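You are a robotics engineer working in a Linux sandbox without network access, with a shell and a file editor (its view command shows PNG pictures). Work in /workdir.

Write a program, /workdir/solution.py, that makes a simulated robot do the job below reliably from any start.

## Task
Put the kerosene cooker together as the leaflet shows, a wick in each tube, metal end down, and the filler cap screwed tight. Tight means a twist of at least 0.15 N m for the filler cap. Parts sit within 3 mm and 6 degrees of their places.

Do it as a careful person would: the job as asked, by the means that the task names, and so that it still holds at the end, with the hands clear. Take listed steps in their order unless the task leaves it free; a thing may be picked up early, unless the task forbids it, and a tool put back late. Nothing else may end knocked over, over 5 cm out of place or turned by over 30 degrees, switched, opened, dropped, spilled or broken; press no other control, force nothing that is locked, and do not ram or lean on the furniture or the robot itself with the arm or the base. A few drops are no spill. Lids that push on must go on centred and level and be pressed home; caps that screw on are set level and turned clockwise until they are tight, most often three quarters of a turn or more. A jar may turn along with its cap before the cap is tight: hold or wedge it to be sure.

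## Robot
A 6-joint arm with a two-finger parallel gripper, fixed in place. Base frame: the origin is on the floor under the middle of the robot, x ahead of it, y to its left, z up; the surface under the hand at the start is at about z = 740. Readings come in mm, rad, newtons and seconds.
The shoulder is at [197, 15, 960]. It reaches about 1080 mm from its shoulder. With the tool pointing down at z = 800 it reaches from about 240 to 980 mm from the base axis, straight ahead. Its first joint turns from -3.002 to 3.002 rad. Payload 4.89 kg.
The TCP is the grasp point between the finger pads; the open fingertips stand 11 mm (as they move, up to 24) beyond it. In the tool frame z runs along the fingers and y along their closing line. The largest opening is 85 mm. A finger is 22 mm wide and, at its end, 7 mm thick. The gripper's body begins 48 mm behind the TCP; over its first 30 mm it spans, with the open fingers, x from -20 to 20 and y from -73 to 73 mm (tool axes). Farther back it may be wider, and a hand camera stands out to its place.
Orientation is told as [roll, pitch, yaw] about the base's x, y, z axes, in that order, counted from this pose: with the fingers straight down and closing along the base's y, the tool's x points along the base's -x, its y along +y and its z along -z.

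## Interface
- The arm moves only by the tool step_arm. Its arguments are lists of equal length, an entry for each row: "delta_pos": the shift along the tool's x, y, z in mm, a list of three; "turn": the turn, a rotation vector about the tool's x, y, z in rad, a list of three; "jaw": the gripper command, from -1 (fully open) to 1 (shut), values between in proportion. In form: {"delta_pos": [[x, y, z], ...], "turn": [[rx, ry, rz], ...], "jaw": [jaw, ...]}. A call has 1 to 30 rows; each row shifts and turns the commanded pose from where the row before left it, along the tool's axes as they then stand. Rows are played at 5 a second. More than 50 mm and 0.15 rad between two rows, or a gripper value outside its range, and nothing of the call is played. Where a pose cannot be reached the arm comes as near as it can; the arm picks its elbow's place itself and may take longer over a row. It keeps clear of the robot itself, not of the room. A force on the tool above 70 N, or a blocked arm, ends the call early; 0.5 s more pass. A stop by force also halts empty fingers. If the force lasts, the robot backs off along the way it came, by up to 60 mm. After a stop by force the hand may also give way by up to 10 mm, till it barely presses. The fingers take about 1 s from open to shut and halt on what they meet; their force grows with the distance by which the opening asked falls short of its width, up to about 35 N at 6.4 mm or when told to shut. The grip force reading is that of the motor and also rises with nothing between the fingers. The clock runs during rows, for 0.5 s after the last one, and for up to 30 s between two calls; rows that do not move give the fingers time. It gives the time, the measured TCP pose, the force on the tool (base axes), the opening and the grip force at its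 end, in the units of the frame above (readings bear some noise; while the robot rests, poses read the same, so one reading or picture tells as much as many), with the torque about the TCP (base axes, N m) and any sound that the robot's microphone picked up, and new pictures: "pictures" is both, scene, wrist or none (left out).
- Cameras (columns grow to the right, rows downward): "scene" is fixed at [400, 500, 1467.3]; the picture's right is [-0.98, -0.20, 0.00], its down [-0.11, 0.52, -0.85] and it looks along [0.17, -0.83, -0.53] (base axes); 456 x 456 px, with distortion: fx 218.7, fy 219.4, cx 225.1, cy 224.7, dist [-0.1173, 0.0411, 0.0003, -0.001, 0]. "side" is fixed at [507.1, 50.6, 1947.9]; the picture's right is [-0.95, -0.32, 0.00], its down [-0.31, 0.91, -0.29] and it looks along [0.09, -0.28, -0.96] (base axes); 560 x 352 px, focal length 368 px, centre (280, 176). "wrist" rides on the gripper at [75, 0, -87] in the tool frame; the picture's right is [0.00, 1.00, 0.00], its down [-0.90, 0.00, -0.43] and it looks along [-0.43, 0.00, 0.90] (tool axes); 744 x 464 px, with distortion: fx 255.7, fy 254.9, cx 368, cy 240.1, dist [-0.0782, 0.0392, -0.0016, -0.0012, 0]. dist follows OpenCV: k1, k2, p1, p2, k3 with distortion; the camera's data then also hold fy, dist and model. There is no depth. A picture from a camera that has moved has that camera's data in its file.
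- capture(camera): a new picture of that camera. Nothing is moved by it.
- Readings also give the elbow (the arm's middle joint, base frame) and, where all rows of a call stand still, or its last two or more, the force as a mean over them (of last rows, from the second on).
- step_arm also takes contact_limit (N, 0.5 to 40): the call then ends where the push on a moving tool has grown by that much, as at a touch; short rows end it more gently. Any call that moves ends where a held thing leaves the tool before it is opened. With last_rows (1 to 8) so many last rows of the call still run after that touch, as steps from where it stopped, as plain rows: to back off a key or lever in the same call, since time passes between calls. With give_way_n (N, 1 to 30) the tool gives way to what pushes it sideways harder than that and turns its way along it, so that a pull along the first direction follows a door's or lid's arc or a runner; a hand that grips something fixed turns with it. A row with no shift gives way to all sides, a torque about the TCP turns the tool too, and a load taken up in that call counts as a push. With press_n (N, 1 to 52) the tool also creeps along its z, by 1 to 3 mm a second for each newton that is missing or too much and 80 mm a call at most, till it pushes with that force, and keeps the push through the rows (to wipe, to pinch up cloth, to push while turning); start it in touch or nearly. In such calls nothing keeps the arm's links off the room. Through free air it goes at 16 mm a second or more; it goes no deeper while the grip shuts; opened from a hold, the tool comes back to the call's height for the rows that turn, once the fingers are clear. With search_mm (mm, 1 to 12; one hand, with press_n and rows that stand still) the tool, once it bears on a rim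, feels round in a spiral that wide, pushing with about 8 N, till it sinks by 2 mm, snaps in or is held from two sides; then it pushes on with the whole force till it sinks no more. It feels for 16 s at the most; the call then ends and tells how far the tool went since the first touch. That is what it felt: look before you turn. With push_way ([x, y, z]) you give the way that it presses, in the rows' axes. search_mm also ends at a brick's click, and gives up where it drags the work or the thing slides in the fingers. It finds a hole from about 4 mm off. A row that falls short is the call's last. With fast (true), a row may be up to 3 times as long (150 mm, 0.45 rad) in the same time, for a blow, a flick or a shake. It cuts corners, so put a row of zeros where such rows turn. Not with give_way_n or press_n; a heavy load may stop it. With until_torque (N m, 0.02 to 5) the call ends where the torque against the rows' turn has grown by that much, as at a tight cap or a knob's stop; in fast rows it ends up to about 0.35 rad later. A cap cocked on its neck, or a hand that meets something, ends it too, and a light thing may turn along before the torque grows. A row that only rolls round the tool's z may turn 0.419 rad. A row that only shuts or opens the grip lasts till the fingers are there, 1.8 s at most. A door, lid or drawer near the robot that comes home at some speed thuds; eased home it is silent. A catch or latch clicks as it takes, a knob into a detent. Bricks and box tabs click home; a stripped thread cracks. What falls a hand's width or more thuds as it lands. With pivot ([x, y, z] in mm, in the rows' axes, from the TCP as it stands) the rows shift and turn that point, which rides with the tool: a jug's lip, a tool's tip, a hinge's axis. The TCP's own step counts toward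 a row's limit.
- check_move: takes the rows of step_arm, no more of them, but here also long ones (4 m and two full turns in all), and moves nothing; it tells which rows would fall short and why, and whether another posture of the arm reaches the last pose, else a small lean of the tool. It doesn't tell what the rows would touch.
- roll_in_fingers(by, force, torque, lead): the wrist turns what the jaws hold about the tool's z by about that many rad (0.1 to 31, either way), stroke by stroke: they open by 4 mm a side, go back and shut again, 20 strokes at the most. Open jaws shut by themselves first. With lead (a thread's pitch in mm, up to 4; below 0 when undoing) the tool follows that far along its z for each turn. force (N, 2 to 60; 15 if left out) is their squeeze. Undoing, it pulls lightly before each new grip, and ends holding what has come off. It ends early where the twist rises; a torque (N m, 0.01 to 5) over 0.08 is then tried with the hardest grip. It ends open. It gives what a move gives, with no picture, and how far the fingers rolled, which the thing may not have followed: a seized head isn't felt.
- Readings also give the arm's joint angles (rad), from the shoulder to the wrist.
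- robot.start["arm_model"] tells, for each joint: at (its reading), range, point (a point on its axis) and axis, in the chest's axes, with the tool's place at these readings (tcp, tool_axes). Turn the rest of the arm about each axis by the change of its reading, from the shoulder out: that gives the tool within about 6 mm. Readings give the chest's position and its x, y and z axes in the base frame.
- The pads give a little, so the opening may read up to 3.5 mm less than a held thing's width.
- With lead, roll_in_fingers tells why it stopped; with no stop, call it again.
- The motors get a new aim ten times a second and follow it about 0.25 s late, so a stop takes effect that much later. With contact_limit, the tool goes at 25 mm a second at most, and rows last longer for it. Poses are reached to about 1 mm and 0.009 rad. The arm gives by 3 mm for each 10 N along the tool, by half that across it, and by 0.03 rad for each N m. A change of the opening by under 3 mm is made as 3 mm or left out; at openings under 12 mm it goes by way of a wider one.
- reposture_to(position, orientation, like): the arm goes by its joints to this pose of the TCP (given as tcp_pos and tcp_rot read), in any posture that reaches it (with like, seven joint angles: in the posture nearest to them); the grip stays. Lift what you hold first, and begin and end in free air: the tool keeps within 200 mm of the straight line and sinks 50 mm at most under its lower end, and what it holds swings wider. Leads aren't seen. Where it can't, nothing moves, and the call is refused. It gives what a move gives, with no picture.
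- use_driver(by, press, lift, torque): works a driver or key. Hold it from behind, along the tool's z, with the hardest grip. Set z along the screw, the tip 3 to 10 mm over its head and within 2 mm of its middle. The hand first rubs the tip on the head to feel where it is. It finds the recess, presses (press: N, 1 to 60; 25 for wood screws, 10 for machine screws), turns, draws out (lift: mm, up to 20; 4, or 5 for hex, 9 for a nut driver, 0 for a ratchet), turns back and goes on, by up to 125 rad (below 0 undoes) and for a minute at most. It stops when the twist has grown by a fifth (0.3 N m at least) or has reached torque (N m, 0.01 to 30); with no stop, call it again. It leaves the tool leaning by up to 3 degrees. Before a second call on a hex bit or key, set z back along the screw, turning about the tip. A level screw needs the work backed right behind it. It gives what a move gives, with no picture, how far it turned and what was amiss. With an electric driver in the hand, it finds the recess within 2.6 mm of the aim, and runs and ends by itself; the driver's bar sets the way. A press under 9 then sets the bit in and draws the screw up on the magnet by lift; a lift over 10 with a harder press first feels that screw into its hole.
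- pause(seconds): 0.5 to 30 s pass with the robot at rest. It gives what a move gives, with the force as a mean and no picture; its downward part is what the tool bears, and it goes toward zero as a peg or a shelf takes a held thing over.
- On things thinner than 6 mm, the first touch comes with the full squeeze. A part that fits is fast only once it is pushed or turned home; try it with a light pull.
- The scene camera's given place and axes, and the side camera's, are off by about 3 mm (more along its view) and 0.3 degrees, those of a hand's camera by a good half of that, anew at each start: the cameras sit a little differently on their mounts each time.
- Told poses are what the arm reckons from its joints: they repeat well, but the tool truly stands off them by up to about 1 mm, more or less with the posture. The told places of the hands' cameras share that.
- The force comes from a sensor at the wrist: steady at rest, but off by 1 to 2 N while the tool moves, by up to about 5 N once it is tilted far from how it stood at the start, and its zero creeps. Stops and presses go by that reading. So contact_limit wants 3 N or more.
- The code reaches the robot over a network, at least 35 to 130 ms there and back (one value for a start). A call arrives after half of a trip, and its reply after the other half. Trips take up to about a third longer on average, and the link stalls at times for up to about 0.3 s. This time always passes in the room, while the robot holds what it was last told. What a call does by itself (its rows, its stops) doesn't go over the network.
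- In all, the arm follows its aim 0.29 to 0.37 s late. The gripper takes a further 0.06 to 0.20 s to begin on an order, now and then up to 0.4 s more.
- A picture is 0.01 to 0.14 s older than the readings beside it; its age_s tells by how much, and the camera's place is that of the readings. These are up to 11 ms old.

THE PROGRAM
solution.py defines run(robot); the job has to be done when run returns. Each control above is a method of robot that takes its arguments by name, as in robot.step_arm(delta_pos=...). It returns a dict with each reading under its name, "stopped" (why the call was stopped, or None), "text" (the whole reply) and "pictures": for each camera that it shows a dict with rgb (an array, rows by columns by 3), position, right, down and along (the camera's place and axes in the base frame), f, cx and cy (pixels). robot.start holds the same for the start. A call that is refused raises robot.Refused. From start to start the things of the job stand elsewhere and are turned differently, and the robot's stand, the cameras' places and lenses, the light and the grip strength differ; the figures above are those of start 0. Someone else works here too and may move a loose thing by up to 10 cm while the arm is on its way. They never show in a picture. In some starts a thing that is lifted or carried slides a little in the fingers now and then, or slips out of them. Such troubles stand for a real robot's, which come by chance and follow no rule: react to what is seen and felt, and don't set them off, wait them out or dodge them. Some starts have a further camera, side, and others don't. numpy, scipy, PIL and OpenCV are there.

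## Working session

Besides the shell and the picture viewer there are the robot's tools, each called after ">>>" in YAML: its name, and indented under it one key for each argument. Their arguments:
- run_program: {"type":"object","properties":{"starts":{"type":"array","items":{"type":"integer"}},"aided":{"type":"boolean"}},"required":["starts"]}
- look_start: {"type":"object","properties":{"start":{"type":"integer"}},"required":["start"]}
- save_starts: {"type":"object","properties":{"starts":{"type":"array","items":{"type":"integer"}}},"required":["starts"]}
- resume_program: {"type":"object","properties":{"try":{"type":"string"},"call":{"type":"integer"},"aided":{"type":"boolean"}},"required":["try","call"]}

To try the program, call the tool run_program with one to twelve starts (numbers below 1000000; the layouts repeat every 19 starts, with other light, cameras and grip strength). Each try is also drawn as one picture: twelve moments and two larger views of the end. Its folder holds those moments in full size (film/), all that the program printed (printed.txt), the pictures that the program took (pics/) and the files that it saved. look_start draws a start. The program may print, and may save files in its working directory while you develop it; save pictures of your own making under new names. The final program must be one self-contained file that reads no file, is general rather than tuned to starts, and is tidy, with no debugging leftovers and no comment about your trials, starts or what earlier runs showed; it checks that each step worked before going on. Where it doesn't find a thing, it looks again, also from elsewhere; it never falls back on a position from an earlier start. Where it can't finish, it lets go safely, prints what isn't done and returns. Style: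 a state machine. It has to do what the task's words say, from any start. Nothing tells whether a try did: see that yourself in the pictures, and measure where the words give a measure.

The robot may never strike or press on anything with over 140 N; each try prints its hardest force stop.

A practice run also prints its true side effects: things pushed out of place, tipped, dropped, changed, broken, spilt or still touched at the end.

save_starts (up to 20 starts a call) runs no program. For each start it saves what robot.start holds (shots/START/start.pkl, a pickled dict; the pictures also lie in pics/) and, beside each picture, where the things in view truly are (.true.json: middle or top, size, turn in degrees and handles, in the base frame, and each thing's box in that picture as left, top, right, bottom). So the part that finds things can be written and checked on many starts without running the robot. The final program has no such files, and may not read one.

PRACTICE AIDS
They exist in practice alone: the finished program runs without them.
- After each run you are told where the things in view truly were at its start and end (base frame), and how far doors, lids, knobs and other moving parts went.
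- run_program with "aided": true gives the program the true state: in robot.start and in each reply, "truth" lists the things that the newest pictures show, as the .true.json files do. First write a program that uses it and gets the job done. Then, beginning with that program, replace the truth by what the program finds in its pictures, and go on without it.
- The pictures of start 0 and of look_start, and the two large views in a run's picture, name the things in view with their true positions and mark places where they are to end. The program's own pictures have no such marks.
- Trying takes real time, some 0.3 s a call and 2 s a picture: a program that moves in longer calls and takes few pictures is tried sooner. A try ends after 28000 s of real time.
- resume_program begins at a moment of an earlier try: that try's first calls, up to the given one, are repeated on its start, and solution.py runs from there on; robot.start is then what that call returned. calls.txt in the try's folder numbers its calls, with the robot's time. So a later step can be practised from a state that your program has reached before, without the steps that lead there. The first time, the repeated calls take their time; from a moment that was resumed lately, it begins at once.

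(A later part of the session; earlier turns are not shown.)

>>> run_program:
  starts: [3,7,10,12,1,5,13,16]
  aided: true

```text
start 3: the program ran to its end; ended at 777 s after 347 calls; force stops 0; side effects: none; picture: runs/013_start3/film.png
truly, at the start (base frame, mm): stove tank middle [679.0, -219.0, 791.0], turned -137.0 degrees; stove wick middle [683.0, 41.0, 777.0], turned -144.0 degrees; stove wick middle [655.0, 21.0, 777.0], turned -144.0 degrees; stove wick middle [600.0, -19.0, 777.0], turned -144.0 degrees; stove wick middle [572.0, -38.0, 777.0], turned -144.0 degrees; stove wick middle [544.0, -58.0, 777.0], turned -144.0 degrees; inner burner sleeve middle [609.0, -421.0, 782.0], turned 33.0 degrees; outer burner sleeve middle [433.0, -298.0, 780.0], turned -139.0 degrees; heat shield middle [257.0, -437.0, 785.0], turned -135.0 degrees; stove leg middle [867.0, 215.0, 828.0], turned -147.0 degrees; stove leg middle [830.0, 191.0, 828.0], turned -147.0 degrees; stove leg middle [792.0, 166.0, 828.0], turned -147.0 degrees; top ring middle [945.0, 27.0, 749.0], turned 48.0 degrees; pot grate middle [452.0, -555.0, 754.0], turned -6.0 degrees; fuel strainer middle [551.0, -386.0, 754.0], turned 146.0 degrees; filler cap middle [878.0, -181.0, 748.0], turned 106.0 degrees
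truly, at the end (base frame, mm): stove tank middle [679.0, -219.0, 791.0], turned -137.0 degrees; stove wick middle [644.0, -209.0, 826.0], turned 114.0 degrees; stove wick middle [671.0, -183.0, 826.0], turned 128.0 degrees; stove wick middle [653.0, -243.0, 826.0], turned 163.0 degrees; stove wick middle [687.0, -254.0, 826.0], turned -147.0 degrees; inner burner sleeve middle [679.0, -219.0, 877.0], turned 56.0 degrees; outer burner sleeve middle [367.0, -362.0, 780.0], turned -143.0 degrees; heat shield middle [257.0, -437.0, 785.0], turned -135.0 degrees; stove leg middle [867.0, 215.0, 828.0], turned -147.0 degrees; stove leg middle [830.0, 191.0, 828.0], turned -147.0 degrees; stove leg middle [792.0, 166.0, 828.0], turned -147.0 degrees; top ring middle [945.0, 27.0, 749.0], turned 48.0 degrees; pot grate middle [452.0, -555.0, 754.0], turned -6.0 degrees; fuel strainer middle [611.0, -147.0, 828.0], turned 149.0 degrees; filler cap middle [611.0, -147.0, 839.0], turned -125.0 degrees
Stopped: the outer sleeve did not go in. Not put in: outer sleeve, heat shield, leg, leg, leg, top ring, grate.

start 7: the program ran to its end; ended at 1854 s after 725 calls; force stops 0; side effects: none; picture: runs/013_start7/film.png
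truly, at the start (base frame, mm): stove tank middle [803.0, -184.0, 791.0], turned 47.0 degrees; stove wick middle [746.0, 70.0, 777.0], turned -137.0 degrees; stove wick middle [721.0, 47.0, 777.0], turned -137.0 degrees; stove wick middle [696.0, 24.0, 777.0], turned -137.0 degrees; stove wick middle [671.0, 1.0, 777.0], turned -137.0 degrees; stove wick middle [646.0, -22.0, 777.0], turned -137.0 degrees; inner burner sleeve middle [607.0, -332.0, 782.0], turned 159.0 degrees; outer burner sleeve middle [453.0, -264.0, 780.0], turned -48.0 degrees; heat shield middle [294.0, -510.0, 785.0], turned -105.0 degrees; stove leg middle [930.0, 192.0, 828.0], turned -151.0 degrees; stove leg middle [891.0, 170.0, 828.0], turned -151.0 degrees; stove leg middle [852.0, 148.0, 828.0], turned -151.0 degrees; top ring middle [1048.0, -12.0, 749.0], turned -142.0 degrees; pot grate middle [706.0, -500.0, 754.0], turned 98.0 degrees; fuel strainer middle [619.0, -138.0, 754.0], turned 1.0 degrees; filler cap middle [588.0, -215.0, 748.0], turned -144.0 degrees
truly, at the end (base frame, mm): stove tank middle [803.0, -184.0, 791.0], turned 48.0 degrees; inner burner sleeve middle [803.0, -185.0, 877.0], turned 176.0 degrees; outer burner sleeve middle [803.0, -185.0, 875.0], turned -31.0 degrees; heat shield middle [804.0, -184.0, 880.0], turned -58.0 degrees; stove leg middle [729.0, -117.0, 875.0], turned -173.0 degrees; stove leg middle [781.0, -282.0, 875.0], turned -103.0 degrees; stove leg middle [898.0, -154.0, 875.0], turned -173.0 degrees; top ring middle [1049.0, 99.0, 749.0], turned -137.0 degrees; pot grate middle [706.0, -500.0, 754.0], turned 98.0 degrees; fuel strainer middle [876.0, -251.0, 828.0], turned 1.0 degrees; filler cap middle [875.0, -251.0, 839.0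], turned 8.0 degrees; leg holder middle [889.0, 173.0, 754.0], turned -59.0 degrees; wick holder middle [710.0, 35.0, 753.0], turned -137.0 degrees
Stopped: the hand met something. Not put in: top ring, grate.

start 10: the program ran to its end; ended at 1151 s after 484 calls; force stops 0; side effects: none; picture: runs/013_start10/film.png
truly, at the start (base frame, mm): stove tank middle [767.0, -388.0, 791.0], turned -129.0 degrees; stove wick middle [753.0, -88.0, 777.0], turned -139.0 degrees; stove wick middle [728.0, -111.0, 777.0], turned -139.0 degrees; stove wick middle [702.0, -133.0, 777.0], turned -139.0 degrees; stove wick middle [677.0, -155.0, 777.0], turned -139.0 degrees; inner burner sleeve middle [637.0, -551.0, 782.0], turned -125.0 degrees; outer burner sleeve middle [438.0, -462.0, 780.0], turned -11.0 degrees; heat shield middle [324.0, -574.0, 785.0], turned -42.0 degrees; stove leg middle [899.0, 70.0, 828.0], turned -129.0 degrees; stove leg middle [870.0, 35.0, 828.0], turned -129.0 degrees; stove leg middle [842.0, 0.0, 828.0], turned -129.0 degrees; top ring middle [998.0, -126.0, 749.0], turned -44.0 degrees; pot grate middle [518.0, -684.0, 754.0], turned -102.0 degrees; fuel strainer middle [560.0, -420.0, 754.0], turned -138.0 degrees; filler cap middle [659.0, -224.0, 748.0], turned 70.0 degrees
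truly, at the end (base frame, mm): stove tank middle [767.0, -388.0, 791.0], turned -129.0 degrees; stove wick middle [732.0, -383.0, 826.0], turned 70.0 degrees; inner burner sleeve middle [767.0, -388.0, 877.0], turned -114.0 degrees; outer burner sleeve middle [767.0, -389.0, 875.0], turned 32.0 degrees; heat shield middle [767.0, -389.0, 880.0], turned -2.0 degrees; stove leg middle [673.0, -424.0, 875.0], turned -120.0 degrees; stove leg middle [783.0, -290.0, 875.0], turned 121.0 degrees; stove leg middle [845.0, -452.0, 875.0], turned 170.0 degrees; top ring middle [1060.0, -200.0, 749.0], turned -51.0 degrees; pot grate middle [518.0, -684.0, 754.0], turned -102.0 degrees; fuel strainer middle [692.0, -327.0, 828.0], turned -153.0 degrees; filler cap middle [691.0, -327.0, 839.0], turned -125.0 degrees; wick holder middle [741.0, -99.0, 753.0], turned -139.0 degrees; leg holder middle [870.0, 35.0, 754.0], turned -39.0 degrees
Stopped: the top ring is out of reach. Not put in: top ring, grate.

start 12: the program ran to its end; ended at 317 s after 73 calls; force stops 0; side effects: none; picture: runs/013_start12/film.png
truly, at the start (base frame, mm): stove tank middle [753.0, -292.0, 791.0], turned 137.0 degrees; stove wick middle [755.0, -5.0, 777.0], turned -130.0 degrees; stove wick middle [734.0, -31.0, 777.0], turned -130.0 degrees; stove wick middle [712.0, -57.0, 777.0], turned -130.0 degrees; stove wick middle [690.0, -83.0, 777.0], turned -130.0 degrees; stove wick middle [668.0, -109.0, 777.0], turned -130.0 degrees; stove wick middle [646.0, -135.0, 777.0], turned -130.0 degrees; inner burner sleeve middle [704.0, -512.0, 782.0], turned -163.0 degrees; outer burner sleeve middle [561.0, -407.0, 780.0], turned -137.0 degrees; heat shield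 middle [373.0, -459.0, 785.0], turned 97.0 degrees; stove leg middle [975.0, 210.0, 828.0], turned -138.0 degrees; stove leg middle [941.0, 179.0, 828.0], turned -138.0 degrees; stove leg middle [908.0, 149.0, 828.0], turned -138.0 degrees; top ring middle [970.0, -60.0, 749.0], turned -131.0 degrees; pot grate middle [498.0, -655.0, 754.0], turned -61.0 degrees; fuel strainer middle [579.0, -201.0, 754.0], turned -133.0 degrees
truly, at the end (base frame, mm): stove tank middle [753.0, -290.0, 791.0], turned 137.0 degrees; stove wick middle [755.0, -5.0, 777.0], turned -130.0 degrees; stove wick middle [734.0, -31.0, 777.0], turned -130.0 degrees; stove wick middle [712.0, -57.0, 777.0], turned -130.0 degrees; stove wick middle [690.0, -83.0, 777.0], turned -130.0 degrees; stove wick middle [668.0, -109.0, 777.0], turned -130.0 degrees; stove wick middle [646.0, -135.0, 777.0], turned -130.0 degrees; inner burner sleeve middle [704.0, -512.0, 782.0], turned -163.0 degrees; outer burner sleeve middle [561.0, -407.0, 780.0], turned -137.0 degrees; heat shield middle [373.0, -459.0, 785.0], turned 97.0 degrees; stove leg middle [975.0, 210.0, 828.0], turned -138.0 degrees; stove leg middle [941.0, 179.0, 828.0], turned -138.0 degrees; stove leg middle [908.0, 149.0, 828.0], turned -138.0 degrees; top ring middle [970.0, -60.0, 749.0], turned -131.0 degrees; pot grate middle [498.0, -655.0, 754.0], turned -61.0 degrees; fuel strainer middle [820.0, -217.0, 828.0], turned -109.0 degrees
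Stopped: the filler cap did not get tight. Not put in: filler cap, wick, wick, wick, wick, wick, wick, inner sleeve, outer sleeve, heat shield, leg, leg, leg, top ring, grate.

start 1: the program ran to its end; ended at 199 s after 99 calls; force stops 0; side effects: none; picture: runs/013_start1/film.png
truly, at the start (base frame, mm): stove tank middle [683.0, -399.0, 791.0], turned 136.0 degrees; stove wick middle [631.0, -106.0, 777.0], turned -135.0 degrees; stove wick middle [607.0, -130.0, 777.0], turned -135.0 degrees; stove wick middle [583.0, -154.0, 777.0], turned -135.0 degrees; stove wick middle [559.0, -178.0, 777.0], turned -135.0 degrees; stove wick middle [535.0, -202.0, 777.0], turned -135.0 degrees; stove wick middle [511.0, -226.0, 777.0], turned -135.0 degrees; inner burner sleeve middle [465.0, -500.0, 782.0], turned -110.0 degrees; outer burner sleeve middle [397.0, -411.0, 780.0], turned -134.0 degrees; heat shield middle [312.0, -556.0, 785.0], turned 68.0 degrees; stove leg middle [836.0, 74.0, 828.0], turned -139.0 degrees; stove leg middle [803.0, 44.0, 828.0], turned -139.0 degrees; stove leg middle [769.0, 15.0, 828.0], turned -139.0 degrees; top ring middle [934.0, -99.0, 749.0], turned 36.0 degrees; pot grate middle [441.0, -735.0, 754.0], turned -70.0 degrees; fuel strainer middle [284.0, -423.0, 754.0], turned 46.0 degrees
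truly, at the end (base frame, mm): stove tank middle [683.0, -399.0, 791.0], turned 136.0 degrees; stove wick middle [631.0, -106.0, 777.0], turned -135.0 degrees; stove wick middle [607.0, -130.0, 777.0], turned -135.0 degrees; stove wick middle [583.0, -154.0, 777.0], turned -135.0 degrees; stove wick middle [559.0, -178.0, 777.0], turned -135.0 degrees; stove wick middle [535.0, -202.0, 777.0], turned -135.0 degrees; stove wick middle [511.0, -226.0, 777.0], turned -135.0 degrees; inner burner sleeve middle [465.0, -500.0, 782.0], turned -110.0 degrees; outer burner sleeve middle [397.0, -411.0, 780.0], turned -134.0 degrees; heat shield middle [312.0, -556.0, 785.0], turned 68.0 degrees; stove leg middle [836.0, 74.0, 828.0], turned -139.0 degrees; stove leg middle [803.0, 44.0, 828.0], turned -139.0 degrees; stove leg middle [769.0, 15.0, 828.0], turned -139.0 degrees; top ring middle [934.0, -99.0, 749.0], turned 36.0 degrees; pot grate middle [441.0, -735.0, 754.0], turned -70.0 degrees; fuel strainer middle [283.0, -428.0, 754.0], turned 41.0 degrees
Stopped: the strainer did not go in. Not put in: strainer, filler cap, wick, wick, wick, wick, wick, wick, inner sleeve, outer sleeve, heat shield, leg, leg, leg, top ring, grate.

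start 5: the program ran to its end; ended at 972 s after 456 calls; force stops 0; side effects: none; picture: runs/013_start5/film.png
truly, at the start (base frame, mm): stove tank middle [710.0, -202.0, 791.0], turned -139.0 degrees; stove wick middle [769.0, 107.0, 777.0], turned -132.0 degrees; stove wick middle [746.0, 82.0, 777.0], turned -132.0 degrees; stove wick middle [723.0, 57.0, 777.0], turned -132.0 degrees; stove wick middle [700.0, 32.0, 777.0], turned -132.0 degrees; stove wick middle [677.0, 7.0, 777.0], turned -132.0 degrees; stove wick middle [655.0, -18.0, 777.0], turned -132.0 degrees; inner burner sleeve middle [603.0, -395.0, 782.0], turned -91.0 degrees; outer burner sleeve middle [425.0, -183.0, 780.0], turned -94.0 degrees; heat shield middle [324.0, -411.0, 785.0], turned 173.0 degrees; stove leg middle [929.0, 269.0, 828.0], turned -150.0 degrees; stove leg middle [890.0, 247.0, 828.0], turned -150.0 degrees; stove leg middle [851.0, 225.0, 828.0], turned -150.0 degrees; top ring middle [957.0, 18.0, 749.0], turned -52.0 degrees; pot grate middle [501.0, -560.0, 754.0], turned -73.0 degrees; fuel strainer middle [618.0, -61.0, 754.0], turned -74.0 degrees
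truly, at the end (base frame, mm): stove tank middle [710.0, -202.0, 791.0], turned -138.0 degrees; stove wick middle [675.0, -190.0, 826.0], turned 121.0 degrees; stove wick middle [683.0, -226.0, 826.0], turned 161.0 degrees; stove wick middle [703.0, -167.0, 826.0], turned 151.0 degrees; inner burner sleeve middle [711.0, -202.0, 878.0], turned -69.0 degrees; outer burner sleeve middle [711.0, -202.0, 875.0], turned -81.0 degrees; heat shield middle [710.0, -202.0, 880.0], turned -146.0 degrees; stove leg middle [611.0, -222.0, 875.0], turned -168.0 degrees; stove leg middle [742.0, -107.0, 875.0], turned 111.0 degrees; stove leg middle [776.0, -277.0, 875.0], turned -179.0 degrees; top ring middle [711.0, -201.0, 949.0], turned -138.0 degrees; pot grate middle [711.0, -203.0, 952.0], turned -4.0 degrees; fuel strainer middle [646.0, -129.0, 828.0], turned -7.0 degrees; filler cap middle [645.0, -129.0, 839.0], turned 35.0 degrees; leaflet middle [1041.0, -316.0, 873.0], turned -127.0 degrees; wick holder middle [712.0, 45.0, 753.0], turned -132.0 degrees
The cooker is put together and its filler cap is tight.

start 13: the program ran to its end; ended at 1280 s after 548 calls; force stops 0; side effects: none; picture: runs/013_start13/film.png
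truly, at the start (base frame, mm): stove tank middle [804.0, -291.0, 791.0], turned -130.0 degrees; stove wick middle [857.0, 32.0, 777.0], turned -134.0 degrees; stove wick middle [833.0, 8.0, 777.0], turned -134.0 degrees; stove wick middle [809.0, -16.0, 777.0], turned -134.0 degrees; stove wick middle [785.0, -40.0, 777.0], turned -134.0 degrees; inner burner sleeve middle [835.0, -580.0, 782.0], turned 98.0 degrees; outer burner sleeve middle [543.0, -392.0, 780.0], turned -120.0 degrees; heat shield middle [412.0, -525.0, 785.0], turned -135.0 degrees; stove leg middle [1018.0, 128.0, 828.0], turned -137.0 degrees; stove leg middle [985.0, 97.0, 828.0], turned -137.0 degrees; stove leg middle [952.0, 67.0, 828.0], turned -137.0 degrees; top ring middle [1050.0, -112.0, 749.0], turned -54.0 degrees; pot grate middle [665.0, -687.0, 754.0], turned -102.0 degrees; fuel strainer middle [705.0, -136.0, 754.0], turned -119.0 degrees; filler cap middle [606.0, -203.0, 748.0], turned 27.0 degrees
truly, at the end (base frame, mm): stove tank middle [804.0, -291.0, 791.0], turned -130.0 degrees; stove wick middle [769.0, -286.0, 826.0], turned 130.0 degrees; stove wick middle [781.0, -319.0, 826.0], turned 170.0 degrees; stove wick middle [839.0, -297.0, 826.0], turned 170.0 degrees; inner burner sleeve middle [804.0, -292.0, 877.0], turned 108.0 degrees; outer burner sleeve middle [803.0, -292.0, 875.0], turned -90.0 degrees; heat shield middle [804.0, -292.0, 880.0], turned -106.0 degrees; stove leg middle [710.0, -326.0, 875.0], turned -141.0 degrees; stove leg middle [821.0, -193.0, 875.0], turned 130.0 degrees; stove leg middle [880.0, -355.0, 875.0], turned 170.0 degrees; top ring middle [1071.0, -102.0, 749.0], turned -51.0 degrees; pot grate middle [665.0, -687.0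, 754.0], turned -102.0 degrees; fuel strainer middle [728.0, -228.0, 828.0], turned -51.0 degrees; filler cap middle [728.0, -229.0, 839.0], turned 172.0 degrees; wick holder middle [797.0, -28.0, 753.0], turned -134.0 degrees; leg holder middle [985.0, 97.0, 754.0], turned -47.0 degrees
Stopped: the top ring is out of reach. Not put in: top ring, grate.

start 16: the program ran to its end; ended at 1217 s after 528 calls; force stops 6, the hardest at 70 N; side effects: none; picture: runs/013_start16/film.png
truly, at the start (base frame, mm): stove tank middle [836.0, -297.0, 791.0], turned 124.0 degrees; stove wick middle [824.0, -49.0, 777.0], turned -137.0 degrees; stove wick middle [799.0, -72.0, 777.0], turned -137.0 degrees; stove wick middle [774.0, -95.0, 777.0], turned -137.0 degrees; stove wick middle [724.0, -141.0, 777.0], turned -137.0 degrees; stove wick middle [699.0, -164.0, 777.0], turned -137.0 degrees; inner burner sleeve middle [681.0, -551.0, 782.0], turned 111.0 degrees; outer burner sleeve middle [509.0, -387.0, 780.0], turned 30.0 degrees; heat shield middle [407.0, -552.0, 785.0], turned -126.0 degrees; stove leg middle [959.0, 125.0, 828.0], turned -126.0 degrees; stove leg middle [933.0, 88.0, 828.0], turned -126.0 degrees; stove leg middle [907.0, 52.0, 828.0], turned -126.0 degrees; top ring middle [1076.0, -50.0, 749.0], turned -48.0 degrees; pot grate middle [613.0, -738.0, 754.0], turned 11.0 degrees; fuel strainer middle [640.0, -407.0, 754.0], turned 47.0 degrees; filler cap middle [572.0, -256.0, 748.0], turned -170.0 degrees
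truly, at the end (base frame, mm): stove tank middle [836.0, -297.0, 791.0], turned 124.0 degrees; stove wick middle [800.0, -300.0, 826.0], turned 154.0 degrees; inner burner sleeve middle [835.0, -297.0, 877.0], turned 139.0 degrees; outer burner sleeve middle [836.0, -298.0, 875.0], turned 37.0 degrees; heat shield middle [836.0, -298.0, 880.0], turned -96.0 degrees; stove leg middle [752.0, -353.0, 875.0], turned -116.0 degrees; stove leg middle [828.0, -197.0, 875.0], turned 113.0 degrees; stove leg middle [926.0, -340.0, 875.0], turned -176.0 degrees; top ring middle [1082.0, -47.0, 749.0], turned -47.0 degrees; pot grate middle [613.0, -738.0, 754.0], turned 11.0 degrees; fuel strainer middle [916.0, -242.0, 828.0], turned 74.0 degrees; filler cap middle [917.0, -242.0, 839.0], turned -10.0 degrees; wick holder middle [762.0, -106.0, 753.0], turned -138.0 degrees; leg holder middle [933.0, 88.0, 754.0], turned -36.0 degrees
Stopped: the top ring is out of reach. Not put in: top ring, grate.
```

```bash
cd /workdir; ls; wc -l src/*.py dev.py
```

```text
build.sh
build_v.sh
crop.py
dev.py
dev_aid.py
dev_aid_v1.py
dev_exp.py
dev_ring.py
ex1.py
kin.py
leaf.py
lib0.py
lib1.py
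m_rest.py
m_tank.py
meas.py
mont.py
pics
rec.py
runs
rv.py
shots
slides.py
solution.py
src
src_v1
start0
survey.py
survey.txt
t_all.sh
t_find.py
t_rims.py
t_sum.py
vis.py
  135 src/a_geometry.py
  155 src/b_arm.py
  204 src/c_vision.py
  233 src/d_parts.py
  131 src/e_bench.py
   93 src/f_search.py
  461 src/g_job.py
   70 dev.py
 1482 total
```

```bash
cd /workdir; cat src/a_geometry.py src/b_arm.py
```

```text
"""Assembles the kerosene cooker in the leaflet's order, by wrist camera and touch.

Lengths are in mm, angles in rad, forces in N. A part's frame has its origin in
the middle of its underside and z along its axis; the tank's x points at its neck.
"""
from dataclasses import dataclass

import cv2
import numpy as np
from scipy.spatial.transform import Rotation

# ---------------------------------------------------------------- geometry

X, Y, Z = np.eye(3)
TOOL_DOWN = np.diag([-1.0, 1.0, -1.0])


def turn(vector):
    return Rotation.from_rotvec(vector).as_matrix()


def turn_vector(matrix):
    return Rotation.from_matrix(matrix).as_rotvec()


def unit(v):
    return v / np.linalg.norm(v, axis=-1, keepdims=True)


def heading(angle):
    return np.stack([np.cos(angle), np.sin(angle), np.zeros_like(angle)], axis=-1)


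def bearing(v):
    return np.arctan2(v[1], v[0])


def wrap(angle, period=2 * np.pi):
    return (angle + period / 2) % period - period / 2


def apart(a, b):
    """Horizontal distance."""
    return np.linalg.norm((np.asarray(a) - b)[..., :2], axis=-1)


def swing(a, b):
    """The shortest rotation that takes direction a to direction b."""
    axis = np.cross(a, b)
    size = np.linalg.norm(axis)
    return turn(axis / size * np.arctan2(size, a @ b)) if size > 1e-9 else np.eye(3)


class Pose:
    def __init__(self, p=(0, 0, 0), R=None):
        self.p = np.array(p, float)
        self.R = np.eye(3) if R is None else R

    def __mul__(self, other):
        return Pose(self.at(other.p), self.R @ other.R)

    def inv(self):
        return Pose(-self.R.T @ self.p, self.R.T)

    def at(self, points):
        return np.asarray(points, float) @ self.R.T + self.p

    def local(self, points):
        return (np.asarray(points, float) - self.p) @ self.R

    def shifted(self, by):
        return Pose(self.p + by, self.R)

    @property
    def yaw(self):
        return bearing(self.R[:, 0])

    @property
    def tilt(self):
        return np.arccos(np.clip(self.R[2, 2], -1, 1))


def upright(p, yaw=0.0):
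    return Pose(p, turn(Z * yaw))


def pointing(yaw, lean=0.0):
    """Tool axes with the camera behind and the fingers leaning toward the bearing yaw."""
    return turn(Z * yaw) @ turn(-Y * lean) @ TOOL_DOWN


def in_boxes(eye, points, boxes):
    """Whether the sight line from eye to each point passes through one of the boxes."""
    ray = points - eye
    ray = np.where(np.abs(ray) < 1e-9, 1e-9, ray)
    hit = np.zeros(points.shape[:-1], bool)
    for low, high in boxes:
        a, b = (low - eye) / ray, (high - eye) / ray
        near, far = np.minimum(a, b).max(-1), np.maximum(a, b).min(-1)
        hit |= (near < far) & (near < 1) & (far > 0)
    return hit


def drum(radius, bottom, top, bore=0.0, at=(0, 0)):
    """An upright cylinder or tube; parts are modelled as a few of them."""
    return np.array(at[:2], float), radius, bottom, top, bore


def in_drums(eye, points, drums):
    """Whether the sight line from eye to each point passes through one of the drums."""
    ray = points - eye
    rise = np.where(np.abs(ray[..., 2]) < 1e-9, 1e-9, ray[..., 2])
    run = (ray[..., :2] ** 2).sum(-1) + 1e-9
    hit = np.zeros(points.shape[:-1], bool)
    for at, radius, bottom, top, bore in drums:
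        a, b = (bottom + 0.4 - eye[2]) / rise, (top - 0.4 - eye[2]) / rise
        first, last = np.maximum(np.minimum(a, b), 0), np.minimum(np.maximum(a, b), 1)
        nearest = np.clip(ray[..., :2] @ (at - eye[:2]) / run, first, last)
        gaps = [apart(ray[..., :2] * t[..., None], at - eye[:2]) for t in (nearest, first, last)]
        hit |= (first < last) & (gaps[0] < radius - 0.4) & (np.maximum(*gaps[1:]) > bore + 0.4)
    return hit


def from_drums(points, drums):
    """Distance of each point from the nearest of the drums, below zero inside."""
    least = np.full(points.shape[:-1], np.inf)
    for at, radius, bottom, top, bore in drums:
        out = apart(points[..., :2], at)
        side = np.maximum(out - radius, bore - out) if bore else out - radius
        end = np.maximum(points[..., 2] - top, bottom - points[..., 2])
        least = np.minimum(least, np.where((side > 0) & (end > 0), np.hypot(side, end),
                                           np.maximum(side, end)))
    return least


# ---------------------------------------------------------------- arm and hand

FULL_OPENING = 85.0
CAMERA_IN_TOOL = np.array([75.0, 0.0, -87.0])
POSITION_STEP, ANGLE_STEP = 1.0, 0.009
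STILL = (np.zeros(3), np.zeros(3))


def tip_reach(opening):
    """How far the fingertips stand beyond the TCP."""
    return 24.2 - 13.2 * (max(opening - 10, 0) / 75) ** 2.2


def hand_boxes(opening):
    """The fingers, their links and the palm as boxes in the tool frame."""
    half, tip = opening / 2, tip_reach(opening)
    right = [((-11, half, tip - 12), (11, half + 8, tip)),
             ((-11, half, tip - 38), (11, half + 13, tip - 12)),
             ((-15, half, tip - 58), (15, half + 31, tip - 38)),
             ((-20, 0, -85), (20, max(half + 31, 62), tip - 58))]
    left = [((a[0], -b[1], a[2]), (b[0], -a[1], b[2])) for a, b in right]
    palm = [((-38, -45, -200), (38, 45, -66))]
    return [(np.array(a, float), np.array(b, float)) for a, b in right + left + palm]


def hand_points(opening):
    """Points on the hand and its camera, in the tool frame."""
    camera = (np.array([40.0, -32, -125]), np.array([100.0, 32, -70]))
    clouds = []
    for low, high in hand_boxes(opening) + [camera]:
        axes = [np.linspace(a, b, int((b - a) / 13) + 2) for a, b in zip(low, high)]
        cloud = np.stack(np.meshgrid(*axes), -1).reshape(-1, 3)
        clouds.append(cloud[np.isclose(cloud, low).any(1) | np.isclose(cloud, high).any(1)])
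    return np.vstack(clouds)


class Arm:
    """Moves the tool to absolute poses and keeps the newest readings."""

    def __init__(self, robot):
        self.robot = robot
        self._read(robot.start)
        self.aim = self.pose
        self.opening = self.width if self.reply["grasp_force"] < 10 else 0.0
        self._measure_links(robot.start["arm_model"], robot.start["chest position"])

    def _measure_links(self, model, chest):
        joints, across = np.array(model["point"]), np.array(model["axis"][1])
        self.hub = joints[0] + chest
        self.offset = abs((joints[6] - joints[0]) @ across)
        self.length = sum(np.linalg.norm(np.cross(joints[b] - joints[a], across))
                          for a, b in ((1, 3), (3, 4)))
        self.wrist_link = np.linalg.norm(joints[6] - joints[5]) / np.sqrt(2)
        self.tool_link = np.linalg.norm(np.cross(model["tcp"] - joints[5], model["axis"][5]))
        self.roll_range = model["range"][6][1]

    def _read(self, reply):
        self.reply = reply
        self.pose = Pose(reply["tcp_pos"],
                         Rotation.from_euler("xyz", reply["tcp_rot"]).as_matrix() @ TOOL_DOWN)
        self.width = reply["grip_width"]
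        self.force = np.array(reply["ft_force"], float)
        self.torque = np.array(reply["torque"], float)
        self.stopped = reply["stopped"]

    def posture(self, pose):
        """Distance from shoulder to wrist, and angle of the last joint, for a tool pose."""
        along = pose.R[:, 2]
        wrist = pose.p - self.tool_link * along - self.hub
        first = bearing(wrist) - np.arcsin(min(1, self.offset / np.hypot(*wrist[:2])))
        across = heading(first + np.pi / 2)
        link = unit(np.cross(across, along))
        span = wrist + self.wrist_link * link - self.offset * across
        roll = np.arctan2(along @ np.cross(link, pose.R[:, 0]), link @ pose.R[:, 0])
        return np.linalg.norm(span), roll, [self.hub + span + k * across for k in (-25, 30, 85, 134)]

    def reaches(self, pose, spare=8.0, roll_spare=0.15):
        span, roll, _ = self.posture(pose)
        return 190 < span < self.length - spare and abs(roll) < self.roll_range - roll_spare

    def outward(self, p):
        """The yaw at which the last joint is in the middle of its range, for a place."""
        return bearing(p - self.hub) - np.arcsin(min(1, self.offset / apart(p, self.hub)))

    def play(self, rows, **options):
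        """Plays rows of (shift, turn) in tool axes; False if they were stopped."""
        jaw = float(np.clip(1 - 2 * self.opening / FULL_OPENING, -1, 1))
        for first in range(0, len(rows), 30):
            batch = rows[first:first + 30]
            self._read(self.robot.step_arm(delta_pos=[list(map(float, row[0])) for row in batch],
                                           turn=[list(map(float, row[1])) for row in batch],
                                           jaw=[jaw] * len(batch), **options))
            for shift, spin in batch:
                self.aim = self.aim * Pose(shift, turn(spin))
            if self.stopped or "press_n" in options or "give_way_n" in options:
                self.aim = self.pose
            if self.stopped:
                return False
        return True

    def line(self, start, goal, step=40.0, angle=0.13):
        """Poses along the straight line, rolling the way that the last joint can go."""
        roll = self.posture(start)[1] - self.posture(goal)[1]
        tip = swing(start.R[:, 2], goal.R[:, 2])
        spin = turn_vector((tip @ start.R).T @ goal.R)[2]
        spin -= 2 * np.pi * np.round((spin + roll) / (2 * np.pi))
        tip = turn_vector(tip)
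        count = int(max(1, np.ceil(np.linalg.norm(goal.p - start.p) / step),
                        np.ceil(np.hypot(spin, np.linalg.norm(tip)) / angle)))
        return [Pose(start.p + t * (goal.p - start.p), turn(t * tip) @ start.R @ turn(Z * t * spin))
                for t in np.linspace(0, 1, count + 1)[1:]]

    def move(self, *goals, step=40.0, angle=0.13, rest=1, **options):
        poses = [self.aim]
        for goal in goals:
            poses += self.line(poses[-1], goal, step, angle)
        steps = [a.inv() * b for a, b in zip(poses, poses[1:])]
        return self.play([(s.p, turn_vector(s.R)) for s in steps] + [STILL] * rest, **options)

    def settle(self, goal, point=(0, 0, 0)):
        """Brings a point of the tool to the motors' nearest step to where goal has it."""
        point = np.array(point, float)
        for _ in range(3):
            spin = turn_vector(goal.R @ self.pose.R.T)
            spin = np.round(spin / ANGLE_STEP / 1.3) * ANGLE_STEP
            shift = goal.at(point) - self.pose.p - turn(spin) @ self.pose.R @ point
            shift = np.round(shift / POSITION_STEP / 1.15) * POSITION_STEP
            if not (shift[:2].any() or spin.any() or abs(shift[2]) > 1):
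                break
            if np.linalg.norm(shift) > 20 or np.linalg.norm(spin) > 0.1:
                return False
            aim = self.aim
            if not self.play([(aim.R.T @ shift, aim.R.T @ spin), STILL]):
                return False
            self.aim = goal
        return True

    def feel(self, shift, limit=4.0, step=4.0):
        """Moves by a shift in base axes until something pushes back; True if it did."""
        return not self.move(self.aim.shifted(shift), step=step, rest=0, contact_limit=limit)

    def grip(self, opening):
        self.opening = opening
        self.play([STILL] * 2)

    def roll(self, **options):
        """Turns what is between the fingers, stroke by stroke; tells by how much."""
        self._read(self.robot.roll_in_fingers(**options))
        self.aim = self.pose
        return abs(self.reply["fingers rolled"])

    def picture(self):
        return self.robot.capture(camera="wrist")["pictures"]["wrist"]
```

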